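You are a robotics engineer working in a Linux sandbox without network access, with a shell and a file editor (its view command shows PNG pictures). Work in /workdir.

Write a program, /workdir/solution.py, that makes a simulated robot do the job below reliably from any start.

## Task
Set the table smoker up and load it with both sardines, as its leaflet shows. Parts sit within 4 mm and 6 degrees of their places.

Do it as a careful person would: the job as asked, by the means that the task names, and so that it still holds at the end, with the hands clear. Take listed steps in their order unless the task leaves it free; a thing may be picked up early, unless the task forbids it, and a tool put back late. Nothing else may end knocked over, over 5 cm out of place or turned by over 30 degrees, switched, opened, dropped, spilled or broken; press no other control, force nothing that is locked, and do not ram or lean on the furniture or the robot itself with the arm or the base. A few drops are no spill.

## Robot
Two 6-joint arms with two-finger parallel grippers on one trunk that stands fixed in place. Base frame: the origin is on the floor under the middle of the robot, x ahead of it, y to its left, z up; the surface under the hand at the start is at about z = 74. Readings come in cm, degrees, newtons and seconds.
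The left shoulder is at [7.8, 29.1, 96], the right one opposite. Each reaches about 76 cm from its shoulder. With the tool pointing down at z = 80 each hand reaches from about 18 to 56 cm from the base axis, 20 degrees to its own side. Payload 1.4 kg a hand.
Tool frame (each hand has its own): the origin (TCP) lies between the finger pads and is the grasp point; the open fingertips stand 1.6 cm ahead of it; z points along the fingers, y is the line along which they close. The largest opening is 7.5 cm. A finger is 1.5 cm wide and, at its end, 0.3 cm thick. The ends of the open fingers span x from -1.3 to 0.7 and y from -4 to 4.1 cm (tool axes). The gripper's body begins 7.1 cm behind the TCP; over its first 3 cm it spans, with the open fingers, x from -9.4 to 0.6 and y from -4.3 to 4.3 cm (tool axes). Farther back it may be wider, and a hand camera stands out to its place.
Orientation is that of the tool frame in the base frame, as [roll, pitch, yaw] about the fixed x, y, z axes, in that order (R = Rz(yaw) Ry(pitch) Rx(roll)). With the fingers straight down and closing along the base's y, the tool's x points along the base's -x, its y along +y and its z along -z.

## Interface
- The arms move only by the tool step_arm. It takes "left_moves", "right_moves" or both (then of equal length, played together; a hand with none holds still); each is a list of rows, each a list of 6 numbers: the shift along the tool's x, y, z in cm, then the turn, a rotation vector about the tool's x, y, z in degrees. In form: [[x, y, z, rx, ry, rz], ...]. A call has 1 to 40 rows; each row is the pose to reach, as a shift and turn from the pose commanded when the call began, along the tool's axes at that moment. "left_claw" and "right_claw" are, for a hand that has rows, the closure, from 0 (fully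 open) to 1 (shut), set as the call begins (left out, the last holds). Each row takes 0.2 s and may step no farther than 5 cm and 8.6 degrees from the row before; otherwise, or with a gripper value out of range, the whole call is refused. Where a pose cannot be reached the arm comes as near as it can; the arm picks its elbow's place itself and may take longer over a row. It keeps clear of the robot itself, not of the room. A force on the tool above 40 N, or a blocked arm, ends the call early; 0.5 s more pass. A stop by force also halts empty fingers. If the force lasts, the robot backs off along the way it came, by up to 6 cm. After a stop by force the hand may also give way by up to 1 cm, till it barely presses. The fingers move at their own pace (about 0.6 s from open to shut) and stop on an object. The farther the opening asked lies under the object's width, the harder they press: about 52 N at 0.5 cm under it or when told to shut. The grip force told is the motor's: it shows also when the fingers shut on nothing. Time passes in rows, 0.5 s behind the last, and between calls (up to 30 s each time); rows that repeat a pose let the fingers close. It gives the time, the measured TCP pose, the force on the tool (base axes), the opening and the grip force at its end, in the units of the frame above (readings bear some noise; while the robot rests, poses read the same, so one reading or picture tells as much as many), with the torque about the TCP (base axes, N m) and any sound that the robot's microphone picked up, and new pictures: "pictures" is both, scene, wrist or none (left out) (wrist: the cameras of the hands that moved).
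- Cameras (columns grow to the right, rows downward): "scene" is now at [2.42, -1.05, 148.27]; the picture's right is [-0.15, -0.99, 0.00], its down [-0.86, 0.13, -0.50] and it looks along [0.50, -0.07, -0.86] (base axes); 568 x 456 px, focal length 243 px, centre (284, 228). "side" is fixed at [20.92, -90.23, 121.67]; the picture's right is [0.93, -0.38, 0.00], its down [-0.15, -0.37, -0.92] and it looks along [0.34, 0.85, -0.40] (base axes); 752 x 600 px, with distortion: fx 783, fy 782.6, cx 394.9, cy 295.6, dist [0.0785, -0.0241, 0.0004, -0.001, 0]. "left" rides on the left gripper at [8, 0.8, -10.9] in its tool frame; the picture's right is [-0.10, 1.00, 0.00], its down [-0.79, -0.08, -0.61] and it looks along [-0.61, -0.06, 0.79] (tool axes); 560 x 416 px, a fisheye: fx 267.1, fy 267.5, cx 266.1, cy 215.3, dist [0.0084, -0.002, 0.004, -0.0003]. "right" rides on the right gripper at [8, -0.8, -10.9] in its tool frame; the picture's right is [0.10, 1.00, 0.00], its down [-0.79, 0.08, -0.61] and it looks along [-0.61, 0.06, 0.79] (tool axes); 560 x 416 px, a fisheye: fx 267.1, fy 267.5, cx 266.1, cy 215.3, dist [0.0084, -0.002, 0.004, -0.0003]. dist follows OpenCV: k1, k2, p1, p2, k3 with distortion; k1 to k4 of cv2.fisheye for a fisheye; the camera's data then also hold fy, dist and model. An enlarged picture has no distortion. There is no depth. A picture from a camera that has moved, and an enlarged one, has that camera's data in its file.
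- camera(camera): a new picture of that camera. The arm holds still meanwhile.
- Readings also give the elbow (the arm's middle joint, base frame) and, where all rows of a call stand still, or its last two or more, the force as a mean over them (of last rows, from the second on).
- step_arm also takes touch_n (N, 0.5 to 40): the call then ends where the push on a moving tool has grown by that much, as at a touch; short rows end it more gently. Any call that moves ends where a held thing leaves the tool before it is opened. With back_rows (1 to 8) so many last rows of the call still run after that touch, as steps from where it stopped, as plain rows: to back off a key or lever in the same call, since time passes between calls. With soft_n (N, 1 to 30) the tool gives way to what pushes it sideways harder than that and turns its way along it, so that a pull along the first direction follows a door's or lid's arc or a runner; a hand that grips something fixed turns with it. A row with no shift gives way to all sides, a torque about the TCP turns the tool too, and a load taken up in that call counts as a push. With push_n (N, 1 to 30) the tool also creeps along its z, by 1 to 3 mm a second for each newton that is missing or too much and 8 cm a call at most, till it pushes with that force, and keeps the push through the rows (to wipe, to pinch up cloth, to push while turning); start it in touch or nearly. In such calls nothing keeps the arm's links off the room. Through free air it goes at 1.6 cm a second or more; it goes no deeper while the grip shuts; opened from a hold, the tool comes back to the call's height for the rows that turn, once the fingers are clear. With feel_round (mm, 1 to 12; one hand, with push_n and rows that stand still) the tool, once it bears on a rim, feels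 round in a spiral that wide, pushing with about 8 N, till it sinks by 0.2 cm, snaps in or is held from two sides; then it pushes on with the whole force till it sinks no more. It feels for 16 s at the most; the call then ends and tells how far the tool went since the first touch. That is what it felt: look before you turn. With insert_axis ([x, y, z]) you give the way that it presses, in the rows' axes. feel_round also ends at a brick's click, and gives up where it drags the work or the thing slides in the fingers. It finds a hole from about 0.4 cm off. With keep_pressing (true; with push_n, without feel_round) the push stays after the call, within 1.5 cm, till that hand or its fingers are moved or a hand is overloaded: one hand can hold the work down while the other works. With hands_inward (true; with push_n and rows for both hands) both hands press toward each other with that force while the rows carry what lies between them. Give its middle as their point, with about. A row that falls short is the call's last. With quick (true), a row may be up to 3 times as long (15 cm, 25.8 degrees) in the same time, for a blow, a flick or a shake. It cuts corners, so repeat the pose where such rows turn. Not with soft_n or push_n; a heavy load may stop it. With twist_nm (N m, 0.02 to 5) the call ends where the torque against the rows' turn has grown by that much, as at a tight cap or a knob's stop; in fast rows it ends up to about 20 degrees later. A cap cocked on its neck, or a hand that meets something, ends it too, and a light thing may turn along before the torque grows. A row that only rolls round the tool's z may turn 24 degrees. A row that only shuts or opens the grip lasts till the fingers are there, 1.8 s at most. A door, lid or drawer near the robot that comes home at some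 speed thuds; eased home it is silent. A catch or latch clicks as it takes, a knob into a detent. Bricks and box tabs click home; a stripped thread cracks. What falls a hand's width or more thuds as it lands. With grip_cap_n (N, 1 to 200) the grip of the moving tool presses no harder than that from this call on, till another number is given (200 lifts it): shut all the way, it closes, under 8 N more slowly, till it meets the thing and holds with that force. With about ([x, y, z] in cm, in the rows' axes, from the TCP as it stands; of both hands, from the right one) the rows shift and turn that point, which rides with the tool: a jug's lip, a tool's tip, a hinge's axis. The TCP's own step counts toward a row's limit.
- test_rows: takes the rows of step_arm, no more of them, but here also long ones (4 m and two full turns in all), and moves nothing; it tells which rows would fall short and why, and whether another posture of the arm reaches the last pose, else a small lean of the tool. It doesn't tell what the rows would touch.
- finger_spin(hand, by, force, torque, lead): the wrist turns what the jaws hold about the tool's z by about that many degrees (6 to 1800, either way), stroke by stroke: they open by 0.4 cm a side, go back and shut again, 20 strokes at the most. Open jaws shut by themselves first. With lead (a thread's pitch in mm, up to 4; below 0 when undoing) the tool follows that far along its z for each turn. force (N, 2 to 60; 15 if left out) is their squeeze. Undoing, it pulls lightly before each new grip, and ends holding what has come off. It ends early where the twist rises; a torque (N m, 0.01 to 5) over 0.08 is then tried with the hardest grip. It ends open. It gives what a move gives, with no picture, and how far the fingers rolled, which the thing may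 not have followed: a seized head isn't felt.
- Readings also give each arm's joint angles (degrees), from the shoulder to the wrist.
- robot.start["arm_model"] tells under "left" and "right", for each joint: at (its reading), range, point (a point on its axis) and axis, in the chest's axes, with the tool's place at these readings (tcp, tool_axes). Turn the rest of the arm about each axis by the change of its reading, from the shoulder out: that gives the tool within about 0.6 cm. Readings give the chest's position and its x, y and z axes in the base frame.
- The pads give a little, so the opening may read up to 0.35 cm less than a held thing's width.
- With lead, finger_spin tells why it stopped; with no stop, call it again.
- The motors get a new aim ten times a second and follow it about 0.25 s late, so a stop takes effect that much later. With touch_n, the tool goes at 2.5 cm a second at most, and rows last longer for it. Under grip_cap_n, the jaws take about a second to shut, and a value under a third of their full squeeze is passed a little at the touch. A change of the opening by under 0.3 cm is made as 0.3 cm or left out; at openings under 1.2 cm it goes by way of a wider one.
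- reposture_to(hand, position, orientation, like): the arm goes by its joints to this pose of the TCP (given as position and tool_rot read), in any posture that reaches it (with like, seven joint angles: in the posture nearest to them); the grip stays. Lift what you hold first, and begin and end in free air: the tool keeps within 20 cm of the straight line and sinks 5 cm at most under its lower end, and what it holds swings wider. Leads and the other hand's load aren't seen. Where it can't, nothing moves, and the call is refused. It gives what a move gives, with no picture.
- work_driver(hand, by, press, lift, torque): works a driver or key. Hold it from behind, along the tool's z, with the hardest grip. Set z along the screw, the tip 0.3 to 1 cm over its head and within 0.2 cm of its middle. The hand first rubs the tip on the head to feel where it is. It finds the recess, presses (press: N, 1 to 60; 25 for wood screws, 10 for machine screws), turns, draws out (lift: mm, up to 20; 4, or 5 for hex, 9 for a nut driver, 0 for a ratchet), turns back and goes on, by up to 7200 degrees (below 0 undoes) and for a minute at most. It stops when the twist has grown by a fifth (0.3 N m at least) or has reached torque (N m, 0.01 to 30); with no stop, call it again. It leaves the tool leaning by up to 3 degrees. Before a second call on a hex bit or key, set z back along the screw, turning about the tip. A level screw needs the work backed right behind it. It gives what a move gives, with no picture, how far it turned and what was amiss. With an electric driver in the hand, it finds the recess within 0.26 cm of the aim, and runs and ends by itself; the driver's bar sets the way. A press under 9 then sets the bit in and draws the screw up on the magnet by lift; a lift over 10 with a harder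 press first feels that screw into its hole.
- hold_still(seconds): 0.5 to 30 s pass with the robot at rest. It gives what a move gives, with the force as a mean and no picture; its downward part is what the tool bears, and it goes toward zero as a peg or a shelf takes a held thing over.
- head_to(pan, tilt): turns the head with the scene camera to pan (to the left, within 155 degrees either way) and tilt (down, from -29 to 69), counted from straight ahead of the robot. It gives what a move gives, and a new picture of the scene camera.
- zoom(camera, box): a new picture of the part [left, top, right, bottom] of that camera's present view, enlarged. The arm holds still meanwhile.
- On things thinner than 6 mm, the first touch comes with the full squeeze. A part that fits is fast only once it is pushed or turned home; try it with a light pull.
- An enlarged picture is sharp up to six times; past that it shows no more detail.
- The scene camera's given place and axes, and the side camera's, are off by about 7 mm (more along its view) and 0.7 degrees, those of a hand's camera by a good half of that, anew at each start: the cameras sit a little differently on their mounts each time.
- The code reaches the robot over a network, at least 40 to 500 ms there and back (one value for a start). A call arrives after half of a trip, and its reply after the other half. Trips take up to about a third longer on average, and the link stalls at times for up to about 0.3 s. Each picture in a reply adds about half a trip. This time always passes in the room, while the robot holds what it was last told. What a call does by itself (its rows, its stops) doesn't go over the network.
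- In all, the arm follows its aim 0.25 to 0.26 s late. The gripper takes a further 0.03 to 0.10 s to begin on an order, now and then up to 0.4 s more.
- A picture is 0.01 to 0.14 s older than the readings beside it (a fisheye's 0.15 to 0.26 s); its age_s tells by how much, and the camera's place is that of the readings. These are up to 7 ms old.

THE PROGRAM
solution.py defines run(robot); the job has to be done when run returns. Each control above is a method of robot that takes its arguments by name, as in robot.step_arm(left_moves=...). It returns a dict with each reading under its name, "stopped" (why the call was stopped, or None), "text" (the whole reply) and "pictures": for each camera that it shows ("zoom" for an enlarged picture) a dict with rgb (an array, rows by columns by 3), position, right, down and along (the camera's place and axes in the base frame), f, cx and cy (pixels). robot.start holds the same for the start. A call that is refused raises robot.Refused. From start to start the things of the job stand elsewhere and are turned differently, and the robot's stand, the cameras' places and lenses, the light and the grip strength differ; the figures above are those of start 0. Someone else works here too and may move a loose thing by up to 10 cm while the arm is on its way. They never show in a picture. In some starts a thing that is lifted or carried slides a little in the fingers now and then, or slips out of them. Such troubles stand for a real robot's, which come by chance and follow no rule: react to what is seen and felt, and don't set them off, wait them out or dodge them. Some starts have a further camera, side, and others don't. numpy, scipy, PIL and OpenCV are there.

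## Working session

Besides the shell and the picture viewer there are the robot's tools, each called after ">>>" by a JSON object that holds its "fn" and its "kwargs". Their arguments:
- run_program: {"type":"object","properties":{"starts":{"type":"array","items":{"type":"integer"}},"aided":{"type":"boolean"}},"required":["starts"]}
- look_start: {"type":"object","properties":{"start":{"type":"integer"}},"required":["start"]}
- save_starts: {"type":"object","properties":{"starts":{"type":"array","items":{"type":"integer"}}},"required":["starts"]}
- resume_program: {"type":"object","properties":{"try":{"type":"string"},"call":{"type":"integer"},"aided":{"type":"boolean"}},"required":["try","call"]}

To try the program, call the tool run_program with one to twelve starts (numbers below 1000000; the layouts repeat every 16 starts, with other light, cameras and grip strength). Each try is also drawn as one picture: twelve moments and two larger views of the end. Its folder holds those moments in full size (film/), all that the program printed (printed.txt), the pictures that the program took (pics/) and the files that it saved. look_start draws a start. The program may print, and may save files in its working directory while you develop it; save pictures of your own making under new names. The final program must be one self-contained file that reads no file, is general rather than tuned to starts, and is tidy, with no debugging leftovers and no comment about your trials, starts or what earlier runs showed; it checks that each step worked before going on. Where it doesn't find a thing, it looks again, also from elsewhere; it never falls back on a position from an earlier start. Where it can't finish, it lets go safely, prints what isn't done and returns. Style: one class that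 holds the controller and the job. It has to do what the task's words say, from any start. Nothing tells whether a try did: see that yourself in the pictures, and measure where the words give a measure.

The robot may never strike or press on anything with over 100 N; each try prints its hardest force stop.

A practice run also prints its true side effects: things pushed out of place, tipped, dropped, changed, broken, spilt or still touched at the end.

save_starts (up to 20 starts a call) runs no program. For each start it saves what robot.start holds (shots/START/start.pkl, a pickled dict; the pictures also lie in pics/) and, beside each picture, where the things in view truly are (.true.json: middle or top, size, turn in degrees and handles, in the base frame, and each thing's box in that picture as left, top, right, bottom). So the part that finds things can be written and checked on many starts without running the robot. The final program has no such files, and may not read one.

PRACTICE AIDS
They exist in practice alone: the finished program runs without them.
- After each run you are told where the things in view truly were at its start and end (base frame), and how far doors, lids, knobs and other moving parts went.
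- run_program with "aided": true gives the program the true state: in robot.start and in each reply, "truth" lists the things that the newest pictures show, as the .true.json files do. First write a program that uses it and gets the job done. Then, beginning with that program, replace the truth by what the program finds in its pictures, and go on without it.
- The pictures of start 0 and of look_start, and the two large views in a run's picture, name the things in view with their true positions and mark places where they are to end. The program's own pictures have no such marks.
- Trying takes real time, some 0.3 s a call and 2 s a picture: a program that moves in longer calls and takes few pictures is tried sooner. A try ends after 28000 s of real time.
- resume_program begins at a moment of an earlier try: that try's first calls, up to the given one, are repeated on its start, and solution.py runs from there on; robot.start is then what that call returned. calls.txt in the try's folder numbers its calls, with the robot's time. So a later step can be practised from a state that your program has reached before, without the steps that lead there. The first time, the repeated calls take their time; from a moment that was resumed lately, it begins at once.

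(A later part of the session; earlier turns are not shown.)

```bash
cd /workdir; sed -n 300,600p src/p5_job.py
```

```text
            rows = [[float(value) for value in np.r_[step[:3], np.degrees(step[3:])]] for step in steps]
            reply = self.note(self.robot.step_arm(**{hand + '_moves': rows}))
            self.command[hand] = poses[first:first + 40][-1]
            if reply['stopped']:
                self.command[hand] = self.given[hand]
                self.lag_covariance[hand][:, 0, 0] += 1
                raise RuntimeError(f"the {hand} hand was stopped: {reply['stopped']}")

    def grip(self, hand, opening, squeeze=200):
        rows = [[0.] * 6] * (10 if squeeze < 200 else 4)
        closure = float(np.clip(1 - opening / 7.5, 0, 1))
        self.note(self.robot.step_arm(**{hand + '_moves': rows, hand + '_claw': closure}, grip_cap_n=squeeze))

    def move(self, hand, *goals, pace=2.0):
        """Takes the true tool through these poses, easing in and out of each."""
        route, start = [], self.world(hand)
        for goal in goals:
            route += [within_reach(hand, T @ inv(self.local[hand])) for T in eased(start, goal, pace)]
            start = goal
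        self.drive(hand, route)

    def travel(self, hand, goal):
        """Goes up, across just high enough to clear everything, and down to goal."""
        start, load = self.world(hand), [name for name in self.layout() if self.holder(name) == hand]
        points = np.vstack([hull(self.opening[hand])] + [apply(inv(start) @ self.world(name), SKELETON[kind(name)]) for name in load])
        across = np.array(eased(flat(z=-start[2, 3]) @ start, flat(z=-goal[2, 3]) @ goal, 2))
        swept, things = apply(across, points), others(self.layout(), *load)
        beyond = (swept[..., :2] @ self.ground[:, :2].T + self.ground[:, 2])[..., self.ground[:, 0] > -.5].max(-1) > 2
        berth = 2.2 + 2 * np.sqrt(self.uncertainty(None, hand)[2, 2])
        height = max(min(start[2, 3], goal[2, 3]), TABLE + berth - (swept[..., 2] - TALLEST * (beyond | (not load))).min())
        while room(swept + [0, 0, height], things).min() < berth:
            height += .5
        self.move(hand, *(flat(z=max(0, height - T[2, 3])) @ T for T in (start, goal)), goal, pace=2.0 if load else 3.0)

    def park(self, hand):
        """Takes a hand out of the way. The last bit goes by reposture_to, after which its command is known for sure."""
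        if self.command[hand] is not PARKED[hand]:
            if self.ground is not None:
                self.travel(hand, PARKED[hand])
            orientation = Rotation.from_matrix(PARKED[hand][:3, :3]).as_euler('xyz', degrees=True)
            self.note(self.robot.reposture_to(hand=hand, position=PARKED[hand][:3, 3].tolist(), orientation=orientation.tolist()))
            self.command[hand], self.lag[hand][:, 0] = PARKED[hand], SAG

    def miss(self, frame, points, goal):
        """How far points of a frame are from where they would be with the frame at goal."""
        return apply(goal, points) - apply(self.world(frame), points)

    def is_near(self, frame, points, goal, sideways, upright=np.inf):
        shifts = self.miss(frame, points, goal)
        return np.linalg.norm(shifts[:, :2], axis=1).max() < sideways and abs(shifts[:, 2].mean()) < upright and np.ptp(shifts[:, 2]) < 2.6 * upright

    def trim(self, frame, points, goal, upright_weight):
        """Shifts points of a hand or its load toward goal by a small step, turning only joints that are worth their stiction."""
        hand, shifts, weights = self.holder(frame), self.miss(frame, points, goal), np.array([1, 1, upright_weight])
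        riding = apply(inv(self.given[hand]) @ self.world(frame), points)
        q = joints(hand, self.given[hand])[:6]
        places = [apply(forward(hand, q + step), riding) for step in np.vstack([np.zeros(6), .01 * np.eye(6)])]
        slope = np.stack([((place - places[0]) * weights).ravel() / .01 for place in places[1:]], 1)
        slope, wanted = np.vstack([slope, .04 * np.eye(6)]), np.r_[(shifts * weights).ravel(), np.zeros(6)]
        plans = []
        for used in map(np.array, itertools.product((False, True), repeat=6)):
            if used.any():
                step = np.zeros(6)
                step[used] = np.linalg.lstsq(slope[:, used], wanted, rcond=None)[0]
                plans.append((((slope @ step - wanted) ** 2).sum() + .5 * ((slope * STICTION)[:, used] ** 2).sum(), step))
        step = min(plans, key=lambda plan: plan[0])[1]
        self.drive(hand, [q + step * share for share in (.3, .7, 1)])

    def steer(self, frame, points, goal, watch, sideways):
        """Brings points of a hand or its load to goal() by the arm's readings, till watch() no longer shows a miss."""
        for _ in range(3):
            for _ in range(7):
                if self.is_near(frame, points, goal(), sideways, .3):
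                    break
                self.trim(frame, points, goal(), sideways / .3)
            watch()
            if self.is_near(frame, points, goal(), 1.3 * sideways, .4):
                return

    def lower(self, frame, points, above, level, sideways):
        """Lowers points of a hand or its load bit by bit to above(level), keeping them in line. Ends early on contact."""
        hand = self.holder(frame)
        aim, waited, lag = np.inf, 0, self.lag[hand].copy()
        while True:
            height = -self.miss(frame, points, above(0))[:, 2].mean()
            in_line = self.is_near(frame, points, above(0), sideways) or waited == 2
            if height < aim + .25:
                lag = self.lag[hand].copy()
            if height < level + .15 or (in_line and height > aim + .7):
                self.lag[hand] = lag
                return height
            if in_line or aim == np.inf:
                aim = min(aim, height)
                aim -= np.clip(aim - level, .3, .6) * in_line
            waited = (waited + 1) * (not in_line)
            self.trim(frame, points, above(aim), .6)

    # ------------------------------------------------------------ handling

    def pick(self, name, hand, grasp):
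        """Shuts the hand on a part, watching all the way down that the part stays where it was."""
        what, planned = kind(name), self.world(name)

        def above(height):
            return flat(z=height) @ self.world(name) @ grasp.pose

        def watch():
            if self.look(hand, name).get(name, 1) < .7 * LEAST_SHARE[what]:
                raise RuntimeError(f'the {name} is not where it was')
            if np.linalg.norm(self.miss(name, SKELETON[what], planned), axis=1).max() > 3:
                raise RuntimeError(f'the {name} has been moved')

        self.park(HANDS[hand == 'left'])
        wide = min(grasp.opening + 1, 7.5)
        opening = wide if room(apply(above(0), hull(wide)), others(self.layout(), name)).min() > .1 else grasp.opening
        top = 2 * (grasp.centre[2] - (grasp.pose @ [.1, 0, 1.6, 1])[2])
        self.travel(hand, above(7))
        self.grip(hand, opening)
        watch()
        self.move(hand, above(top + 1.3), pace=1.2)
        watch()
        for _ in range(3):
            self.steer(hand, FINGERTIPS, lambda: above(top + .8), watch, .2)
            if self.lower(hand, FINGERTIPS, above, .05, .22) < .45:
                break
        else:
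            raise RuntimeError(f'the fingers do not get round the {name}')
        watch()
        self.hold = Hold(name, hand, grasp, self.world(name))
        self.grip(hand, 0, SQUEEZE.get(what, 200))
        if not self.is_gripping():
            raise RuntimeError(f'the fingers shut to {self.opening[hand]} cm on the {name}')

    def is_gripping(self):
        width = self.hold.grasp.width
        return max(width - .7, .1) < self.opening[self.hold.hand] < width + .4

    def lift(self, name, hand, grasp, height=3.5):
        """Picks a part and takes it up; between the pads it is squared up."""
        self.pick(name, hand, grasp)
        step, square = between(EYE, inv(grasp.pose) @ self.relative(name, hand)[0]), grasp.width < 1
        T = inv(grasp.pose @ nudge(EYE, step * [1, 0, 1, kind(name) == 'sardine', 1, not square]))
        arm, roll = lever(T[:3, 3]), 2 if kind(name) in ('pan', 'sardine') else .7
        self.put(name, hand, T, arm @ spread((.15, .05, .15), (roll, 2, .6 if square else 2)) @ arm.T)
        self.lag_covariance[hand][1:5, 0, 0] += .1
        self.move(hand, flat(z=height) @ self.world(hand), pace=height / 4)
        self.watch_load()

    def watch_load(self, support=None):
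        """Looks at the load and at what it is to stand on."""
        name, hand = self.hold[:2]
        below = self.chain(support)
        shares = self.look(hand, name, *below)
        if shares.get(name, 1) < .6 * LEAST_SHARE[kind(name)] or not self.is_gripping():
            raise RuntimeError(f'the {name} is not in the hand as it was')
        if support and max(shares.get(support, 0), self.inspect(name, *below).get(support, 1)) < .7 * LEAST_SHARE[support]:
            raise RuntimeError(f'the {support} is not where it was')

    def set_down(self, goal, support):
        """Takes the load to goal: into its seat on the support, or else onto the table."""
        name, hand = self.hold[:2]
        what, place = kind(name), inv(self.world(support)) @ goal
        gates = (SEATS[what].entry - SEATS[what].height, *LOWER_GATES.get(what, ())) if support else (0,)
        clearance, foot = CLEARANCE[what] if support else .5, FOOT[what]

        def above(height):
            T = flat(z=height) @ self.world(support) @ place
            return T @ flat(yaw=heading(inv(T) @ self.world(name)) * (what in ROUND and height < gates[0] + 1))

        def watch():
            self.watch_load(support)

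        self.travel(hand, above(gates[0] + 3) @ inv(self.local[name]))
        watch()
        self.move(hand, above(gates[0] + 1.4) @ inv(self.local[name]), pace=1)
        watch()
        for _ in range(4):
            for gate, level in zip(gates, [*np.add(gates[1:], .7), 0]):
                self.steer(name, foot, lambda: above(gate + .7), watch, .55 * clearance)
                if self.lower(name, foot, above, level, .65 * clearance) > level + 1:
                    break
            watch()
            if -self.miss(name, foot, above(0))[:, 2].min() < (gates[-1] / 2 + .05 if gates[-1] else 1.2):
                return self.let_go(support)
        raise RuntimeError(f'the {name} does not go into its place')

    def let_go(self, support):
        """Opens the hand and draws it up clear of the part, which stays on its support."""
        (name, hand, grasp, _), self.hold = self.hold, None
        if self.parent[name] == hand:
            self.put(name, support, self.relative(support, name)[0], self.uncertainty(support, name) + spread(.12, 1.2))
            self.unsure.add(name)
        self.grip(hand, min(max(grasp.opening, self.opening[hand] + .6), 7.5))
        self.lag_covariance[hand][1:5, 0, 0] += .1
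        self.move(hand, flat(z=2.5) @ self.world(hand), flat(z=5.5) @ self.world(hand), pace=1.2)
        if support is None:
            self.look(hand, name)

    def settle(self, name, level):
        """Takes a part that was let go as lying flat at this level, if it looks so."""
        if tilt(self.local[name]) < 4 and abs(self.local[name][2, 3] - level) < .35:
            self.lay_flat(name, level)
        self.unsure.discard(name)

    def slide(self, route):
        """Moves the stand along a route of poses, held by its ring just off the table."""
        while route:
            hand, grasp, part = stroke(self.layout(), self.done, route)
            if not part:
                return
            route = route[len(part):]
            self.lift('stand', hand, grasp, HOVER)
            for goal in part:
                self.move(hand, flat(z=HOVER) @ goal @ grasp.pose, pace=.8)
                self.watch_load()
            self.lower(hand, FINGERTIPS, lambda height: flat(z=height) @ part[-1] @ grasp.pose, -.2, 1)
            self.let_go(None)
            self.lay_flat('stand', TABLE)
            self.unsure.discard('stand')
            self.look(hand, 'stand')

    # ------------------------------------------------------------ the steps

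    def offset(self, name):
        """How far a part is from its seat: sideways, in height, in tilt and in heading."""
        goals = [seat_pose(name, self.layout(), flip) for flip in (self.flips if kind(name) == 'sardine' else (0, 180))]
        T = min((inv(goal) @ self.world(name) for goal in goals), key=lambda T: abs(heading(T)))
        return np.linalg.norm(T[:2, 3]), abs(T[2, 3]), tilt(T), abs(heading(T)) * (kind(name) not in ROUND)

    def seated(self, name):
        return (np.array(self.offset(name)) < (.33, .33, 4 + 10 * (kind(name) == 'sardine'), 4.5)).all()

    def step(self, name):
        """One attempt at a step."""
        layout, support = self.layout(), SEATS[kind(name)].support
        if self.parent[name] is None and (name == 'pan' or name == 'burner' and transfer(name, layout, seat_pose(name, layout), rise(name)).cost > 2):
            self.slide(slide_route(layout, self.done, self.ground, self.flips))
        layout = self.layout()
        if name == 'sardine 1':
            self.flips = list(outlook(layout, self.done, layout['stand'][None], [0, 180])[1])
        goal = seat_pose(name, layout, self.flips[0] * (kind(name) == 'sardine'))
        plan = transfer(name, layout, goal, rise(name))
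        if plan.cost > DETOUR + 1:
            first = stopover(name, layout, goal, self.ground)
            if first.cost + 1.5 < plan.cost:
                self.lift(name, first.hand, first.grasp)
                self.set_down(first.goal, None)
                self.settle(name, TABLE)
                plan = transfer(name, self.layout(), seat_pose(name, self.layout(), self.flips[0] * (kind(name) == 'sardine')), rise(name))
        if plan.cost == np.inf:
            raise RuntimeError(f'no hand reaches the {name} and its seat')
        place = inv(self.world(support)) @ plan.goal
        self.lift(name, plan.hand, plan.grasp)
        self.set_down(self.world(support) @ place, support)
        self.look(plan.hand, name)
        self.inspect(name, *self.chain(support))
        if not self.seated(name):
            raise RuntimeError(f'the {name} does not sit right')
        self.settle(name, SEATS[kind(name)].height)
        self.done.append(name)

    def take_stock(self):
        """Gets the hands out of the way, looks where everything is, and puts down what a hand still holds."""
        if self.hold and not (self.parent[self.hold.name] in HANDS and self.hold.name != 'stand' and self.is_gripping()):
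            self.let_go(None)
        for hand in HANDS:
            self.park(hand)
        loose = [name for name in PARTS if name not in self.local or (name not in self.done and not self.holder(name))]
        missing = self.find([name for name in loose if name not in self.local or not self.is_there(name)])
        if set(missing) - {'tray'}:
            raise RuntimeError('not found: ' + ', '.join(missing))
        if self.ground is None:
            self.ground = known_table(self.layout())
        if self.hold:
            name, hand, grasp, origin = self.hold
            self.watch_load()
            self.set_down(resting_place(name, self.layout(), self.ground, hand, grasp._replace(pose=inv(self.local[name])), origin), None)
            self.settle(name, TABLE)

    def is_there(self, name):
        shares = self.inspect(name)
        return any(share > LEAST_SHARE[kind(part)] for part, share in shares.items() if name in self.chain(part))

    def run(self):
        for _ in range(4):
            try:
                self.take_stock()
                for name in STEPS:
                    if name not in self.done:
                        self.step(name)
                for hand in HANDS:
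                    self.park(hand)
                return
            except (RuntimeError, self.robot.Refused) as trouble:
                print(trouble)


def run(robot):
    SmokerJob(robot).run()
```

```bash
cd /workdir; cat dev/tracer.py; cat dev/tr.sh dev/mk.sh dev/ed.py; cat solution.py; ls runs dev
```

```text
"""development wrapper: logs what main.SmokerJob does into trace.txt and a tape for replay"""
import main, pickle, time, traceback, os, builtins
from main import *
np.set_printoptions(linewidth=220,suppress=True)
NAME={'smoker stand':'stand','spirit burner':'burner','smoke pan':'pan','wood chip cup':'cup','drip plate':'plate','wire rack':'rack','smoker lid':'lid','sardine tray':'tray','sardine':'sardine'}
MID={'stand':3.7,'burner':1.8,'pan':3.9,'cup':1,'plate':1.7,'rack':1.5,'sardine':.8,'lid':1.9,'tray':.45}
def f(a,n=2): return '['+' '.join('%.*f'%(n,v) for v in np.ravel(a)).replace('0.','.') +']' if n==2 and np.abs(a).max()<9.9 else '['+' '.join('%.*f'%(n,v) for v in np.ravel(a))+']'
def six(d): return f(d[:3])+f(np.degrees(d[3:]),1)
def lean(g): return -round(np.degrees(np.arcsin(g.pose[2,0])))
def centre(s,n): return apply(s.world(n),[0,0,MID[kind(n)]])
def true_of(s,truth,n):
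    c=[t for t in truth or () if NAME.get(t['name'])==kind(n)]
    if not c: return None
    t=min(c,key=lambda t:np.linalg.norm(t['centre']-centre(s,n)))
    return t if kind(n)!='sardine' or np.linalg.norm(t['centre']-centre(s,n))<4 else None
def rel_error(s,truth,a,b):
    """error of a's place relative to b, in b's axes, and of the relative yaw; true relative place"""
    A,B=true_of(s,truth,a),true_of(s,truth,b)
    if not A or not B: return None
    tr=flat(yaw=-B['yaw'])[:3,:3]@(np.array(A['centre'])-B['centre']); e=flat(yaw=-heading(s.world(b)))[:3,:3]@(centre(s,a)-centre(s,b))
    if abs((B['yaw']-heading(s.world(b))+180)%360-180)>90: tr=tr*[-1,-1,1]
    y=((heading(s.world(a))-heading(s.world(b)))-(A['yaw']-B['yaw'])+90)%180-90
    return np.r_[e-tr,y*(kind(a) not in ROUND)],np.r_[tr[:2],tr[2]+MID[kind(b)]-MID[kind(a)]-SEATS[kind(a)].height,((A['yaw']-B['yaw']+90)%180-90)*(kind(a) not in ROUND),A.get('tilt',0)]
class Traced(SmokerJob):
    def __init__(s,robot):
        s.out=open('trace.txt','w'); s.n=0; s.t0=time.time(); s.clock=0; s.moves=[]; s.events=[]; s.truth=None; s.tape=[]; s.jumps=[]; s.inobs=False; s.trims=0; s.depth=0
        main.print=lambda *a:(s.log('TROUBLE',*a),s.events.append((round(s.clock),str(a[0]).replace('hand was stopped: stopped in row','')[:60])))
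        super().__init__(robot)
    def log(s,*a): builtins.print(*a,file=s.out,flush=True)
    def taped(s,op,*a,fn=None):
        if not s.depth: s.tape.append((op,a,dict(unsure=set(s.unsure),given_scene=s.given.get('scene'),known=set(s.local),done=list(s.done))))
        s.depth+=1
        try: return fn()
        finally: s.depth-=1
    def note(s,r):
        s.clock=r.get('clock',s.clock); s.reply=r; s.truth=r.get('truth',s.truth)
        odd={k:v for k,v in r.items() if 'reach' in k or 'sound' in k or 'heard' in k or 'micro' in k}
        if odd or r.get('stopped'): s.log('  !!',str(r.get('stopped'))[:60],odd)
        return s.taped('note',{k:v for k,v in r.items() if k not in('pictures','text','truth','arm_model')},fn=lambda:SmokerJob.note(s,r))
    def put(s,name,parent,T,c):
        old=s.relative(parent,name)[0] if name in s.local and name in PARTS and not (parent and name in s.chain(parent)) else None
        s.taped('put',name,parent,T,c,old,fn=lambda:SmokerJob.put(s,name,parent,T,c))
    def lay_flat(s,*a): s.taped('lay_flat',*a,fn=lambda:SmokerJob.lay_flat(s,*a))
    def doubt(s,name,c):
        if s.inobs and np.any(c): s.jumps.append(name)
        s.taped('doubt',name,c,fn=lambda:SmokerJob.doubt(s,name,c))
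    def look(s,hand,*focus):
        r=s.robot.camera(camera=hand); s.truth=r.get('truth',s.truth)
        return s.observe(hand+' camera',r['pictures'][hand],focus)
    def enlarge(s,points):
        z=s.robot.zoom
        class R:
            def zoom(_,**k):
                r=z(**k); s.truth=r.get('truth',s.truth); return r
        keep,s.robot=s.robot,R()
        try: return super().enlarge(points)
        finally: s.robot=keep
    def observe(s,camera,picture,focus):
        s.n+=1; before={n:s.world(n) for n in s.local}; s.jumps=[]; s.inobs=True
        state=pickle.dumps({k:getattr(s,k) for k in('parent','local','given','covariance','opening','unsure','done')})
        sh=s.taped('observe',camera,s.n,focus,s.truth,fn=lambda:SmokerJob.observe(s,camera,picture,focus)); s.inobs=False
        os.makedirs('obs',exist_ok=True)
        pickle.dump(dict(camera=camera,picture={k:(v if k!='rgb' else cv2.imencode('.png',v)[1]) for k,v in picture.items()},focus=focus,state=state,after={n:inv(s.world(camera))@s.world(n) for n in s.local},opening=dict(s.opening)),open('obs/%03d.pkl'%s.n,'wb'))
        h=camera.split()[0]
        txt=' '.join('%s%s%s%.0f'%(n[:3]+n[-1]*(' ' in n),'J'*(n in s.jumps),'*' if n in focus else ' ',100*v) for n,v in sh.items() if n in focus or v<.4)
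        mv=' '.join(six(between(inv(before[camera])@before[n],inv(s.world(camera))@s.world(n))) for n in focus[:1] if n in s.local)
        e=rel_error(s,s.truth,*focus[:2]) if len(focus)>=2 and h=='scene' else None
        s.log('   #%d %s %s %s'%(s.n,h[0],txt+' handJ*'*any(x in s.jumps for x in HANDS),mv),'err'+f(e[0][:3])+'%.1f'%e[0][3] if e else '')
        return sh
    def drive(s,hand,route):
        q0=joints(hand,s.given[hand])[:6]
        super().drive(hand,route)
        q1=joints(hand,s.given[hand])[:6]; e=between(forward(hand,route[-1]),s.given[hand])
        s.moves.append(dict(hand=hand,q0=q0,route=np.array(route),q1=q1,aim=joints(hand,s.command[hand])[:6],free=not getattr(s,'low',0),load=[n for n in PARTS if n in s.local and s.parent[n]==hand],sag=s.sag(hand,q1),F=s.reply.get(hand+'_wrist_force'),lag=s.lag[hand].copy()))
        s.log('     drive' if len(route)==3 else '  move',hand[0],len(route),'dq',f(route[-1]-q0,1),'qerr',f(q1-route[-1],1),'err',f(e[:3]),'F',f(s.reply[hand+'_wrist_force'],0))
    def state(s,frame,points,goal):
        m=s.miss(frame,points,goal); return '%s side %.2f z%s'%(f(m.mean(0)[:2]),np.linalg.norm(m[:,:2],axis=1).max(),f([-m[:,2].max(),-m[:,2].min()]))
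    def trim(s,frame,points,goal,w):
        s.trims+=1; super().trim(frame,points,goal,w); s.log('      ->',s.state(frame,points,goal))
    def steer(s,frame,points,goal,watch,a):
        t=s.trims; super().steer(frame,points,goal,watch,a); s.log(' steer',frame,s.trims-t,s.state(frame,points,goal()))
    def lower(s,frame,points,above,level,a):
        t=s.trims; s.low=1
        try: h=super().lower(frame,points,above,level,a)
        finally: s.low=0
        s.log(' lower',frame,'%.1f'%level,s.trims-t,s.state(frame,points,above(level)),'F',f(s.reply[s.holder(frame)+'_wrist_force'],0)); return h
    def grip(s,hand,opening,*a):
        super().grip(hand,opening,*a); s.log('  grip',hand,'%.1f'%opening,'->',s.opening[hand],s.reply[hand+'_grip_force'])
    def pick(s,name,hand,grasp):
        s.log('PICK',name,hand,'lean',lean(grasp),f(grasp.centre,1),'side %.0f'%heading(s.world(name)@grasp.pose),'t=%.0f'%s.clock)
        return super().pick(name,hand,grasp)
    def set_down(s,goal,support):
        s.log('SET',s.hold.name,support,f(goal[:3,3],1),'strain %.1f'%strain(s.hold.hand,goal@inv(s.local[s.hold.name])))
        return super().set_down(goal,support)
    def slide(s,route):
        if route: s.log('SLIDE',len(route),f(s.world('stand')[:2,3],1),'%.0f'%heading(s.world('stand')),'->',f(route[-1][:2,3],1),'%.0f'%heading(route[-1]))
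        super().slide(route)
        if route: s.log('SLID',f(s.world('stand')[:2,3],1),'%.0f'%heading(s.world('stand')))
    def seated(s,name):
        e=rel_error(s,s.truth,name,SEATS[kind(name)].support)
        s.log('SEATED?',name,f(s.offset(name)),'true '+f(e[1],1)+' err'+f(e[0]) if e else ''); return super().seated(name)
    def find(s,names):
        r=super().find(names); s.log('FOUND',' '.join('%s%s%.0f'%(n[:3],f(s.world(n)[:2,3],0),heading(s.world(n))) for n in names if n in s.local),'missing',r); return r
def run(robot):
    j=Traced(robot)
    try: j.run()
    except Exception:
        j.log(traceback.format_exc()); print(traceback.format_exc()[-400:])
    j.log('END')
    pickle.dump(j.moves,open('moves.pkl','wb')); pickle.dump((j.tape,{h:j.given[h+' camera'] for h in HANDS}),open('tape.pkl','wb'))
    print('done',len(j.done),'looks',j.n,'real %.0f'%(time.time()-j.t0),j.events)
#!/bin/sh
# tr.sh run level [from-pattern] [lines]; level 0: steps, 1: +steer/lower, 2: +looks/moves, 3: all
case $2 in 0) F='^[A-Z]\|^  !!';; 1) F='^[^ ]\|^ [^ ]\|^  !!\|J\*';; 2) F='^ \{0,3\}[^ ]';; *) F='.';; esac
awk -v p="${3:-FOUND}" 'index($0,p){f=1} f' /workdir/runs/$1*/trace.txt | grep "$F" | cut -c1-170 | head -${4:-90}
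#!/bin/sh
cd /workdir/src; cat p?_*.py > /workdir/dev/main.py
class F:
    def __init__(s,n): import glob; s.p=glob.glob('/workdir/src/p%d_*.py'%n)[0] if isinstance(n,int) else n; s.s=open(s.p).read()
    def sub(s,a,b):
        assert s.s.count(a)>=1,a
        s.s=s.s.replace(a,b); s.save(); return s
    def cut(s,a,b,new):
        i=s.s.index(a); j=s.s.index(b,i) if b else len(s.s); s.s=s.s[:i]+new+s.s[j:]; s.save(); return s
    def save(s): open(s.p,'w').write(s.s)
import sys; sys.path.insert(0,'/workdir/dev')
from tracer import run
dev:
__pycache__
an1.py
an2.py
an3.py
an4.py
an5.py
arm.py
calib0.py
cams0.pkl
det1.py
dims.py
ed.py
edges.py
fing.py
fing2.py
fish.py
fit.py
geo.py
lay.py
loc0.pkl
loc0.py
main.py
mk.sh
ov.py
reach.py
rect.py
replay.py
rk.py
servo.py
shp.py
st1.py
st2.py
top.py
tr.sh
tracer.py

runs:
002_start0
003_start0
004_start0
005_start0
006_start0
007_start16
007_start17
007_start18
007_start19
007_start20
007_start21
007_start22
007_start23
007_start24
007_start25
007_start26
007_start27
008_start3
009_start1
009_start3
010_start1
010_start2
010_start3
010_start8
```

View /workdir/start0/pics/000_scene.png

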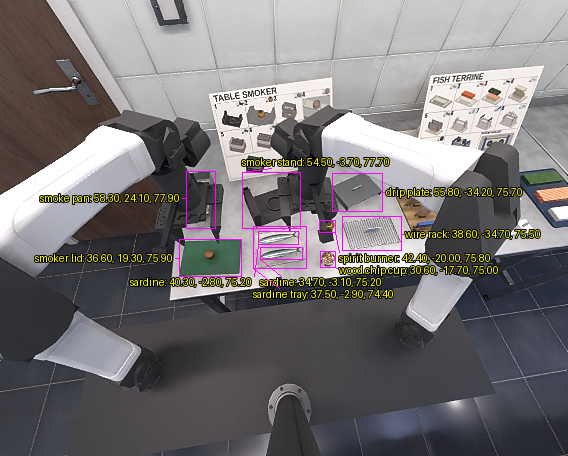

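```bash
cd /workdir; ls runs/010_start1 runs/010_start1/film | head -40; dev/tr.sh 010_start3 1 FOUND 200; cat dev/edges.py dev/ov.py dev/replay.py
```

```text
runs/010_start1:
calls.txt
film
film.png
moves.pkl
obs
pics
printed.txt
solution.py
tape.pkl
trace.txt

runs/010_start1/film:
00_0s.png
01_39s.png
02_70s.png
03_110s.png
04_153s.png
05_193s.png
06_271s.png
07_337s.png
08_468s.png
09_650s.png
10_723s.png
11_831s.png
FOUND sta[47 3]85 pan[52 28]82 lid[35 28]72 pla[40 -26]93 bur[48 -13]-0 tra[31 -3]80 sar[28 -3]-100 sar[33 -4]-100 rac[26 -23]82 cup[57 -18]-0 missing []
PICK burner right lean 20 [0.0 0.0 1.8] side 150 t=4
 steer right 1 [-.02 -.13] side 0.14 z[.09 .11]
 lower right 0.1 3 [.05 -.01] side 0.07 z[.05 .10] F [-5 -4 2]
  !! stopped in row 9 (right hand): the held thing left the tool; the commanded pose is now the measured one {}
TROUBLE the right hand was stopped: stopped in row 9 (right hand): the held thing left the tool; the commanded pose is now the measured one
   #15 r burJ*89 [-.08 -3.57 2.11][-0.6 0.3 0.8] 
FOUND  missing []
PICK burner right lean 20 [0.0 0.0 1.8] side 149 t=62
 steer right 1 [.12 -.06] side 0.13 z[-.23 -.21]
 lower right 0.1 3 [.21 .09] side 0.24 z[-.24 -.19] F [-2 -2 1]
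   #29 r burJ*77 [.02 .09 -.08][0.5 -0.2 -0.1] 
SET burner stand [47.2 3.1 74.7] strain 0.0
  !! stopped in row 6 (right hand): the held thing left the tool; the commanded pose is now the measured one {}
TROUBLE the right hand was stopped: stopped in row 6 (right hand): the held thing left the tool; the commanded pose is now the measured one
FOUND bur[48 -11]0 missing []
PICK burner right lean 20 [0.0 0.0 1.8] side -120 t=107
 steer right 3 [-.04 -.03] side 0.08 z[-.11 -.08]
 lower right 0.1 3 [.17 .08] side 0.21 z[-.06 -.01] F [-5 -3 2]
SET burner stand [47.2 3.3 74.7] strain 0.0
 steer burner 2 [-.02 -.01] side 0.02 z[.16 .19]
 lower burner 0.0 4 [.04 .02] side 0.05 z[.10 .15] F [-4 -4 1]
SEATED? burner [.07 .01 .13 .00] true [-0.1 -0.0 0.0 0.0 0.0] err[.04 .05 -.01 .00]
PICK pan left lean 10 [0.0 5.7 6.6] side 82 t=172
 steer left 0 [-.04 .08] side 0.09 z[.22 .24]
 lower left 0.1 5 [.08 .01] side 0.09 z[.01 .10] F [-1 0 3]
SET pan stand [47.2 3.4 80.3] strain 0.0
 steer pan 2 [-.07 -.06] side 0.13 z[-.31 -.11]
 lower pan 0.0 11 [-.08 .06] side 0.11 z[.15 .57] F [-8 5 0]
SEATED? pan [.12 .21 .41 .15] true [-0.1 -0.1 -0.0 0.0 0.0] err[-.01 .06 .21 .15]
PICK cup right lean 25 [0.0 0.0 1.4] side 165 t=251
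 steer right 1 [-.08 -.01] side 0.09 z[.19 .24]
 lower right 0.1 3 [.09 .01] side 0.10 z[-.08 -.05] F [-2 -1 2]
SET cup pan [47.3 3.4 80.7] strain 0.0
 steer cup 2 [-.04 .08] side 0.09 z[-.24 -.18]
 lower cup 0.0 4 [-.14 -.12] side 0.19 z[-.03 .01] F [-3 -4 2]
SEATED? cup [.12 .07 .61 .00] true [0.1 -0.1 -0.0 -0.0 0.0] err[.02 .05 -.07 .00]
PICK plate right lean 35 [0.0 0.0 3.0] side -86 t=320
 steer right 2 [.01 .07] side 0.07 z[-.04 .02]
 lower right 0.1 2 [-.07 -.02] side 0.11 z[.04 .08] F [-4 -0 2]
SET plate pan [47.4 3.5 80.7] strain 0.0
   #94 s pan*90 sta*88 plaJ*88 handJ* [-.30 -.14 -.04][-0.4 1.3 -1.2] err[.03 .03 .38]-0.3
   #96 s pan*88 sta*88 plaJ*89 handJ* [-.14 .09 .05][-0.1 0.6 -0.7] err[.02 .07 .19]-0.5
 steer plate 1 [.08 .03] side 0.12 z[.10 .23]
 lower plate 4.3 7 [.06 .04] side 0.08 z[-.48 .31] F [0 1 1]
 steer plate 2 [.01 .17] side 0.19 z[-.72 -.03]
 lower plate 0.7 6 [.08 .16] side 0.19 z[-.48 .36] F [0 0 2]
 steer plate 1 [-.04 -.04] side 0.06 z[-.34 .54]
 lower plate 0.0 3 [.12 -.17] side 0.26 z[-.26 .40] F [1 0 4]
SEATED? plate [.11 .03 .63 .16] true [0.0 -0.2 0.0 0.0 0.0] err[-.01 .06 -.03 .16]
PICK rack left lean 30 [0.0 0.0 2.0] side 82 t=409
 steer left 1 [-.11 -.13] side 0.18 z[-.13 -.11]
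 lower left 0.1 3 [-.02 .16] side 0.16 z[.13 .16] F [-2 3 2]
SET rack pan [47.4 3.6 84.4] strain 0.0
   #112 l racJ*73 [.00 -.27 .27][-2.6 0.4 0.5] 
   #113 s pan*92 sta*86 racJ*90 handJ* [-.22 -.73 -.31][-0.5 -0.6 1.1] err[.04 .17 .28]-0.0
   #117 s pan*90 sta*85 racJ*83 handJ* [.08 -.29 -.12][-0.2 1.1 -0.7] err[-.04 .18 .40]0.2
 steer rack 2 [.16 .07] side 0.18 z[-.13 -.09]
 lower rack 0.7 8 [-.04 .02] side 0.06 z[-.29 .29] F [-4 1 1]
 steer rack 0 [-.08 .10] side 0.17 z[-.64 .03]
 lower rack 0.0 3 [-.03 .08] side 0.11 z[-.19 .42] F [4 -1 9]
SEATED? rack [.27 .21 .05 .12] true [-0.2 -0.2 -0.0 0.0 0.0] err[.03 -.00 .26 -.12]
PICK sardine 1 left lean 30 [-1.2 0.0 0.8] side 81 t=497
 steer left 1 [-.02 .04] side 0.06 z[-.02 .01]
 lower left 0.1 3 [.05 -.06] side 0.10 z[.12 .17] F [-2 2 5]
   #129 l sar1J*78 [-.04 .16 .33][-0.2 -0.4 0.2] 
SET sardine 1 pan [50.2 3.3 84.8] strain 0.1
   #131 l sar1J*65 pan*59 sta*83 [.04 .09 .06][0.9 0.1 0.8] 
   #133 l sar1*67 pan*65 staJ*66 [.00 -.02 .03][-0.1 0.1 0.3] 
   #134 s panJ*83 staJ*82 [.01 -.00 -.00][0.0 0.0 -0.0] err[-.07 .22 .05]-0.9
   #136 s panJ*83 sta*84 [.02 .01 -.01][0.0 0.0 0.1] err[.00 .10 -.01]-0.5
 steer sardine 1 3 [-.06 -.01] side 0.10 z[-.39 -.35]
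 lower sardine 1 0.0 1 [-.07 .04] side 0.10 z[-.08 -.05] F [-1 0 2]
SEATED? sardine 1 [.16 .28 .38 .47] true [-0.0 -2.8 -0.0 0.0 0.0] err[-.07 -.08 -.22 .47]
PICK sardine 2 left lean 15 [-1.2 0.0 0.8] side 81 t=555
 steer left 2 [.12 .05] side 0.15 z[-.24 -.14]
 lower left 0.1 5 [-.04 -.00] side 0.07 z[.20 .28] F [-3 1 8]
SET sardine 2 pan [44.8 3.8 84.8] strain 0.0
   #146 l sar2*66 sar1 31 panJ*62 staJ*76 [.00 -.00 .03][-0.1 0.1 -0.1] 
   #147 s panJ*75 staJ*82 [-.09 .02 -.02][-0.0 -0.1 -0.2] err[-.13 -.33 .18]0.3
   #148 l sar2*68 sar1 33 panJ*66 staJ*64 [-.01 -.00 .05][-0.2 -0.1 -0.2] 
   #149 s panJ*87 staJ*84 [-.05 .03 -.02][0.0 -0.0 -0.1] err[-.31 -.21 .05]0.8
   #150 l sar2*69 sar1 33 panJ*61 staJ*70 [-.00 -.01 .03][-0.0 -0.1 -0.1] 
   #151 s pan*83 staJ*85 [-.04 .04 -.02][0.0 -0.0 -0.1] err[-.31 -.08 .06]1.4
   #152 l sar2*82 sar1 34 panJ*60 staJ*71 [-.00 -.01 .03][-0.0 -0.0 -0.1] 
   #153 s panJ*87 staJ*85 [.03 .05 -.02][0.1 0.0 0.0] err[-.41 -.30 -.01]1.3
   #154 l sar2*66 sar1 33 panJ*55 staJ*66 [-.00 .00 .01][-0.0 -0.0 -0.0] 
   #155 s pan*85 staJ*86 [.01 .06 -.03][0.1 0.0 -0.0] err[-.34 -.10 -.09]0.8
 steer sardine 2 4 [.17 -.07] side 0.20 z[-.04 -.01]
 lower sardine 2 0.0 2 [.12 -.03] side 0.12 z[-.06 -.02] F [-2 2 1]
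   #156 l sar2*70 pan*58 staJ*71 [-.00 -.01 .01][-0.0 -0.0 -0.1] 
   #157 s pan*82 staJ*85 [-.01 .01 -.01][0.0 0.0 0.0] err[-.31 -.07 -.16]1.3
SEATED? sardine 2 [.13 .11 .98 .34] true [0.4 2.8 -0.0 -1.0 0.0] err[-.26 -.10 -.08 .66]
PICK lid left lean 20 [0.0 0.0 2.7] side 133 t=628
 steer left 1 [-.01 -.01] side 0.03 z[-.03 -.01]
 lower left 0.1 4 [.00 -.01] side 0.03 z[-.00 .06] F [-0 0 2]
SET lid pan [47.4 3.6 87.4] strain 0.0
   #166 s panJ*90 sta*84 lidJ*78 handJ* [.70 .38 .45][-2.0 -0.0 -0.2] err[.05 .26 .42]0.1
   #170 s pan*92 sta*84 lidJ*73 handJ* [.04 .02 -.10][-1.0 -0.5 0.4] err[.07 .04 .06]-0.0
 steer lid 4 [-.09 .01] side 0.09 z[-.03 .16]
 lower lid 0.0 6 [.06 .08] side 0.11 z[.04 .30] F [-4 4 3]
SEATED? lid [.05 .09 1.28 .15] true [-0.1 -0.0 0.1 0.0 0.0] err[.03 -.01 -.01 -.15]
END
"""per-edge hit rates and offsets over logged pictures"""
import sys,glob,pickle,collections
from ov import *
np.set_printoptions(linewidth=220,suppress=True,precision=2)
whats=sys.argv[1].split(','); files=sorted(sum((glob.glob('/workdir/runs/%s*/obs/*.pkl'%r) for r in sys.argv[3:]),[]))[::int(sys.argv[2])]
acc=collections.defaultdict(lambda:[np.zeros((3,3)),np.zeros(3),np.zeros((2,2))])
for fn in files:
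    d=pickle.load(open(fn,'rb')); p=d['picture']; p['rgb']=cv2.imdecode(p['rgb'],1); A=d['after']; e=None
    for n in A:
        if kind(n) not in whats or n not in d['focus']: continue
        w=kind(n); S=SHAPES[w]
        if e is None: e=with_edges(p)
        bl=[(SHAPES[kind(o)],A[o],.1) for o in A if o in PARTS and o!=n]+[(gripper_shape(d['opening'][h]),A[h],.3) for h in HANDS]
        m=match(e,[(S,EYE)],A[n],spread(.06,.3),bl)
        if m.share<LEAST_SHARE[w] or m.count<100: continue
        pts,ways,num=seen_edges(e,[(S,EYE)],m.pose,bl,3000); px,nor,sl=linearised(e,m.pose,pts,ways)
        off,wt=edge_offsets(e,px,nor,4); ac=np.einsum('ni,nij->nj',nor,sl)[:,:3]@m.pose[:3,:3]
        nl=len(S.lines); nx=outline(S,np.array([0,0,50.]),1)[2].max()+1-4*len(S.circles)
        for k in np.unique(num):
            i=num==k
            if k<nl:
                L=np.array(S.lines[k],float); sg=np.where(L.mean(0)<0,-1,1); a=ac[i]*sg; key=(w,'L')+tuple(map(tuple,np.round(sorted(map(tuple,L*sg)),2).tolist()))
            elif k>=nx:
                r=pts[i,:2]/np.linalg.norm(pts[i,:2],axis=1)[:,None]; a=np.c_[(ac[i,:2]*r).sum(1),0*r[:,0],ac[i,2]]; key=(w,'C',S.circles[(k-nx)//4])
            else: key=(w,'other'); a=ac[i]*0
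            ok=np.abs(off[i])<3.5; W=ok*wt[i]/(1+(off[i]/2)**2)/(1+(.03*np.linalg.norm(a,axis=1)/.3)**2)
            acc[key][0]+=(a.T*W)@a; acc[key][1]+=(a.T*W)@np.where(ok,off[i],0); acc[key][2][int(d['camera']=='scene')]+=(i.sum(),(np.abs(off[i])<1.5).sum())
for key in sorted(acc,key=str):
    H,g,c=acc[key]
    if c[:,0].sum()>150: print(*key,'n',c[:,0].astype(int),'hit',c[:,1]/np.maximum(c[:,0],1),'d',np.linalg.solve(H+np.eye(3)*(1e-6+.01*np.trace(H)),g))
"""ov.py run out n1 n2 ... : overlays of fitted poses on logged pictures"""
import sys,glob,pickle
from main import *
def load(run,n):
    d=pickle.load(open(glob.glob('/workdir/runs/%s*/obs/%03d.pkl'%(run,n))[0],'rb'))
    d['picture']['rgb']=cv2.imdecode(d['picture']['rgb'],1); return d
COL=[(255,0,0),(0,255,0),(0,255,255),(255,255,0),(255,0,255),(255,128,0)]
def draw(d,k=1.,raw=False):
    p=d['picture']; im=cv2.resize(p['rgb'],None,fx=k,fy=k,interpolation=cv2.INTER_CUBIC)
    A=d['after']
    if not raw:
      for i,n in enumerate(x for x in A if x in PARTS):
        bl=[(SHAPES[kind(o)],A[o],-.02) for o in A if o in PARTS and o!=n]+[(gripper_shape(d['opening'][h]),A[h],.1) for h in HANDS]
        pts=seen_edges(p,[(SHAPES[kind(n)],EYE)],A[n],bl,260)[0]
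        for u,v in project(p,apply(A[n],pts)): cv2.circle(im,(int((u+.5)*k*4-2),int((v+.5)*k*4-2)),3,COL[i%6],-1,cv2.LINE_AA,2)
    return im
if __name__=='__main__':
    run,out=sys.argv[1:3]; ims=[]; k=1.; cols=2
    for a in sys.argv[3:]:
        if a[0]=='k': k=float(a[1:]); continue
        if a[0]=='c': cols=int(a[1:]); continue
        im=draw(load(run,int(a.strip('r'))),k,'r' in a); c=np.zeros((int(456*k),int(568*k),3),np.uint8); c[:im.shape[0],:im.shape[1]]=im[:c.shape[0],:c.shape[1]]
        cv2.putText(c,a,(4,16),0,.5,(255,255,0),1); ims.append(c)
    while len(ims)%cols: ims.append(0*ims[0])
    cv2.imwrite('/workdir/v/'+out,np.vstack([np.hstack(ims[i:i+cols]) for i in range(0,len(ims),cols)])[...,::-1])
"""replay.py run [-v] [first last]: runs the estimator over a recorded tape"""
import sys,glob
from tracer import *
def replay(folder,verbose=False,first=0,last=9999,save=None):
    tape,cams=pickle.load(open(folder+'/tape.pkl','rb'))
    class R: start=dict(tape[0][1][0],pictures={h:dict(position=[0,0,0],right=[1,0,0],down=[0,1,0],along=[0,0,1]) for h in HANDS})
    class J(SmokerJob):
        jumps=[]; inobs=False
        def doubt(s,n,c):
            if s.inobs and np.any(c): s.jumps.append(n)
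            super().doubt(n,c)
    j=J(R); errs=[]; on=first==0
    for h in HANDS: j.given[h+' camera']=cams[h]
    for op,a,x in tape[6:]:
        if not on:
            if op=='observe' and a[1]>=first:
                for k,v in pickle.loads(pickle.load(open(folder+'/obs/%03d.pkl'%a[1],'rb'))['state']).items(): setattr(j,k,v)
                on=True
            else: continue
        j.unsure=set(x['unsure']); j.done=x.get('done',j.done)
        if x['given_scene'] is not None: j.given['scene']=x['given_scene']
        for n in set(j.local)-x['known']: del j.local[n]
        if op=='note': j.note(*a)
        elif op=='put':
            n,par,T,c,old=a
            if old is not None and n in j.local: T=j.relative(par,n)[0]@inv(old)@T
            j.put(n,par,T,c)
        elif op=='observe':
            cam,n,focus,truth=a
            if n>last: break
            p=pickle.load(open(folder+'/obs/%03d.pkl'%n,'rb'))['picture']; p['rgb']=cv2.imdecode(p['rgb'],1)
            j.jumps=[]; j.inobs=True; b=j.relative(cam,focus[0])[0]; sh=j.observe(cam,p,focus); j.inobs=False
            e=rel_error(j,truth,*focus[:2]) if len(focus)>=2 and kind(focus[0]) in SEATS else None
            if e and cam=='scene': errs.append((n,focus[0],e[0]))
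            if verbose or j.jumps: print('#%d'%n,cam[0],' '.join('%s%s%.0f'%(k[:3],'*' if k in focus else ' ',100*v) for k,v in sh.items() if k in focus or v<.4),'J'*bool(j.jumps),*j.jumps,six(between(b,j.relative(cam,focus[0])[0])),'err'+f(e[0]) if e else '')
            if save and n in save: save[n]=dict(picture=p,after={k:inv(j.world(cam))@j.world(k) for k in j.local},opening=dict(j.opening))
        else: getattr(j,op)(*a)
    return errs
if __name__=='__main__':
    a=[x for x in sys.argv[1:] if x!='-v']; folder=glob.glob('/workdir/runs/%s*'%a[0])[0]
    errs=replay(folder,'-v' in sys.argv,*map(int,a[1:]))
    for n in PARTS:
        E=np.array([e for _,k,e in errs if k==n])
        if len(E): print(n,len(E),'mean',f(E.mean(0)),'rms',f(np.sqrt((E**2).mean(0))),'max',f(np.abs(E).max(0)))
```

```bash
cd /workdir/dev; export OMP_NUM_THREADS=1; python ov.py 010_start3 a.png c2 k1.5 148r 148 149r 149
```

```text
(no output)
```

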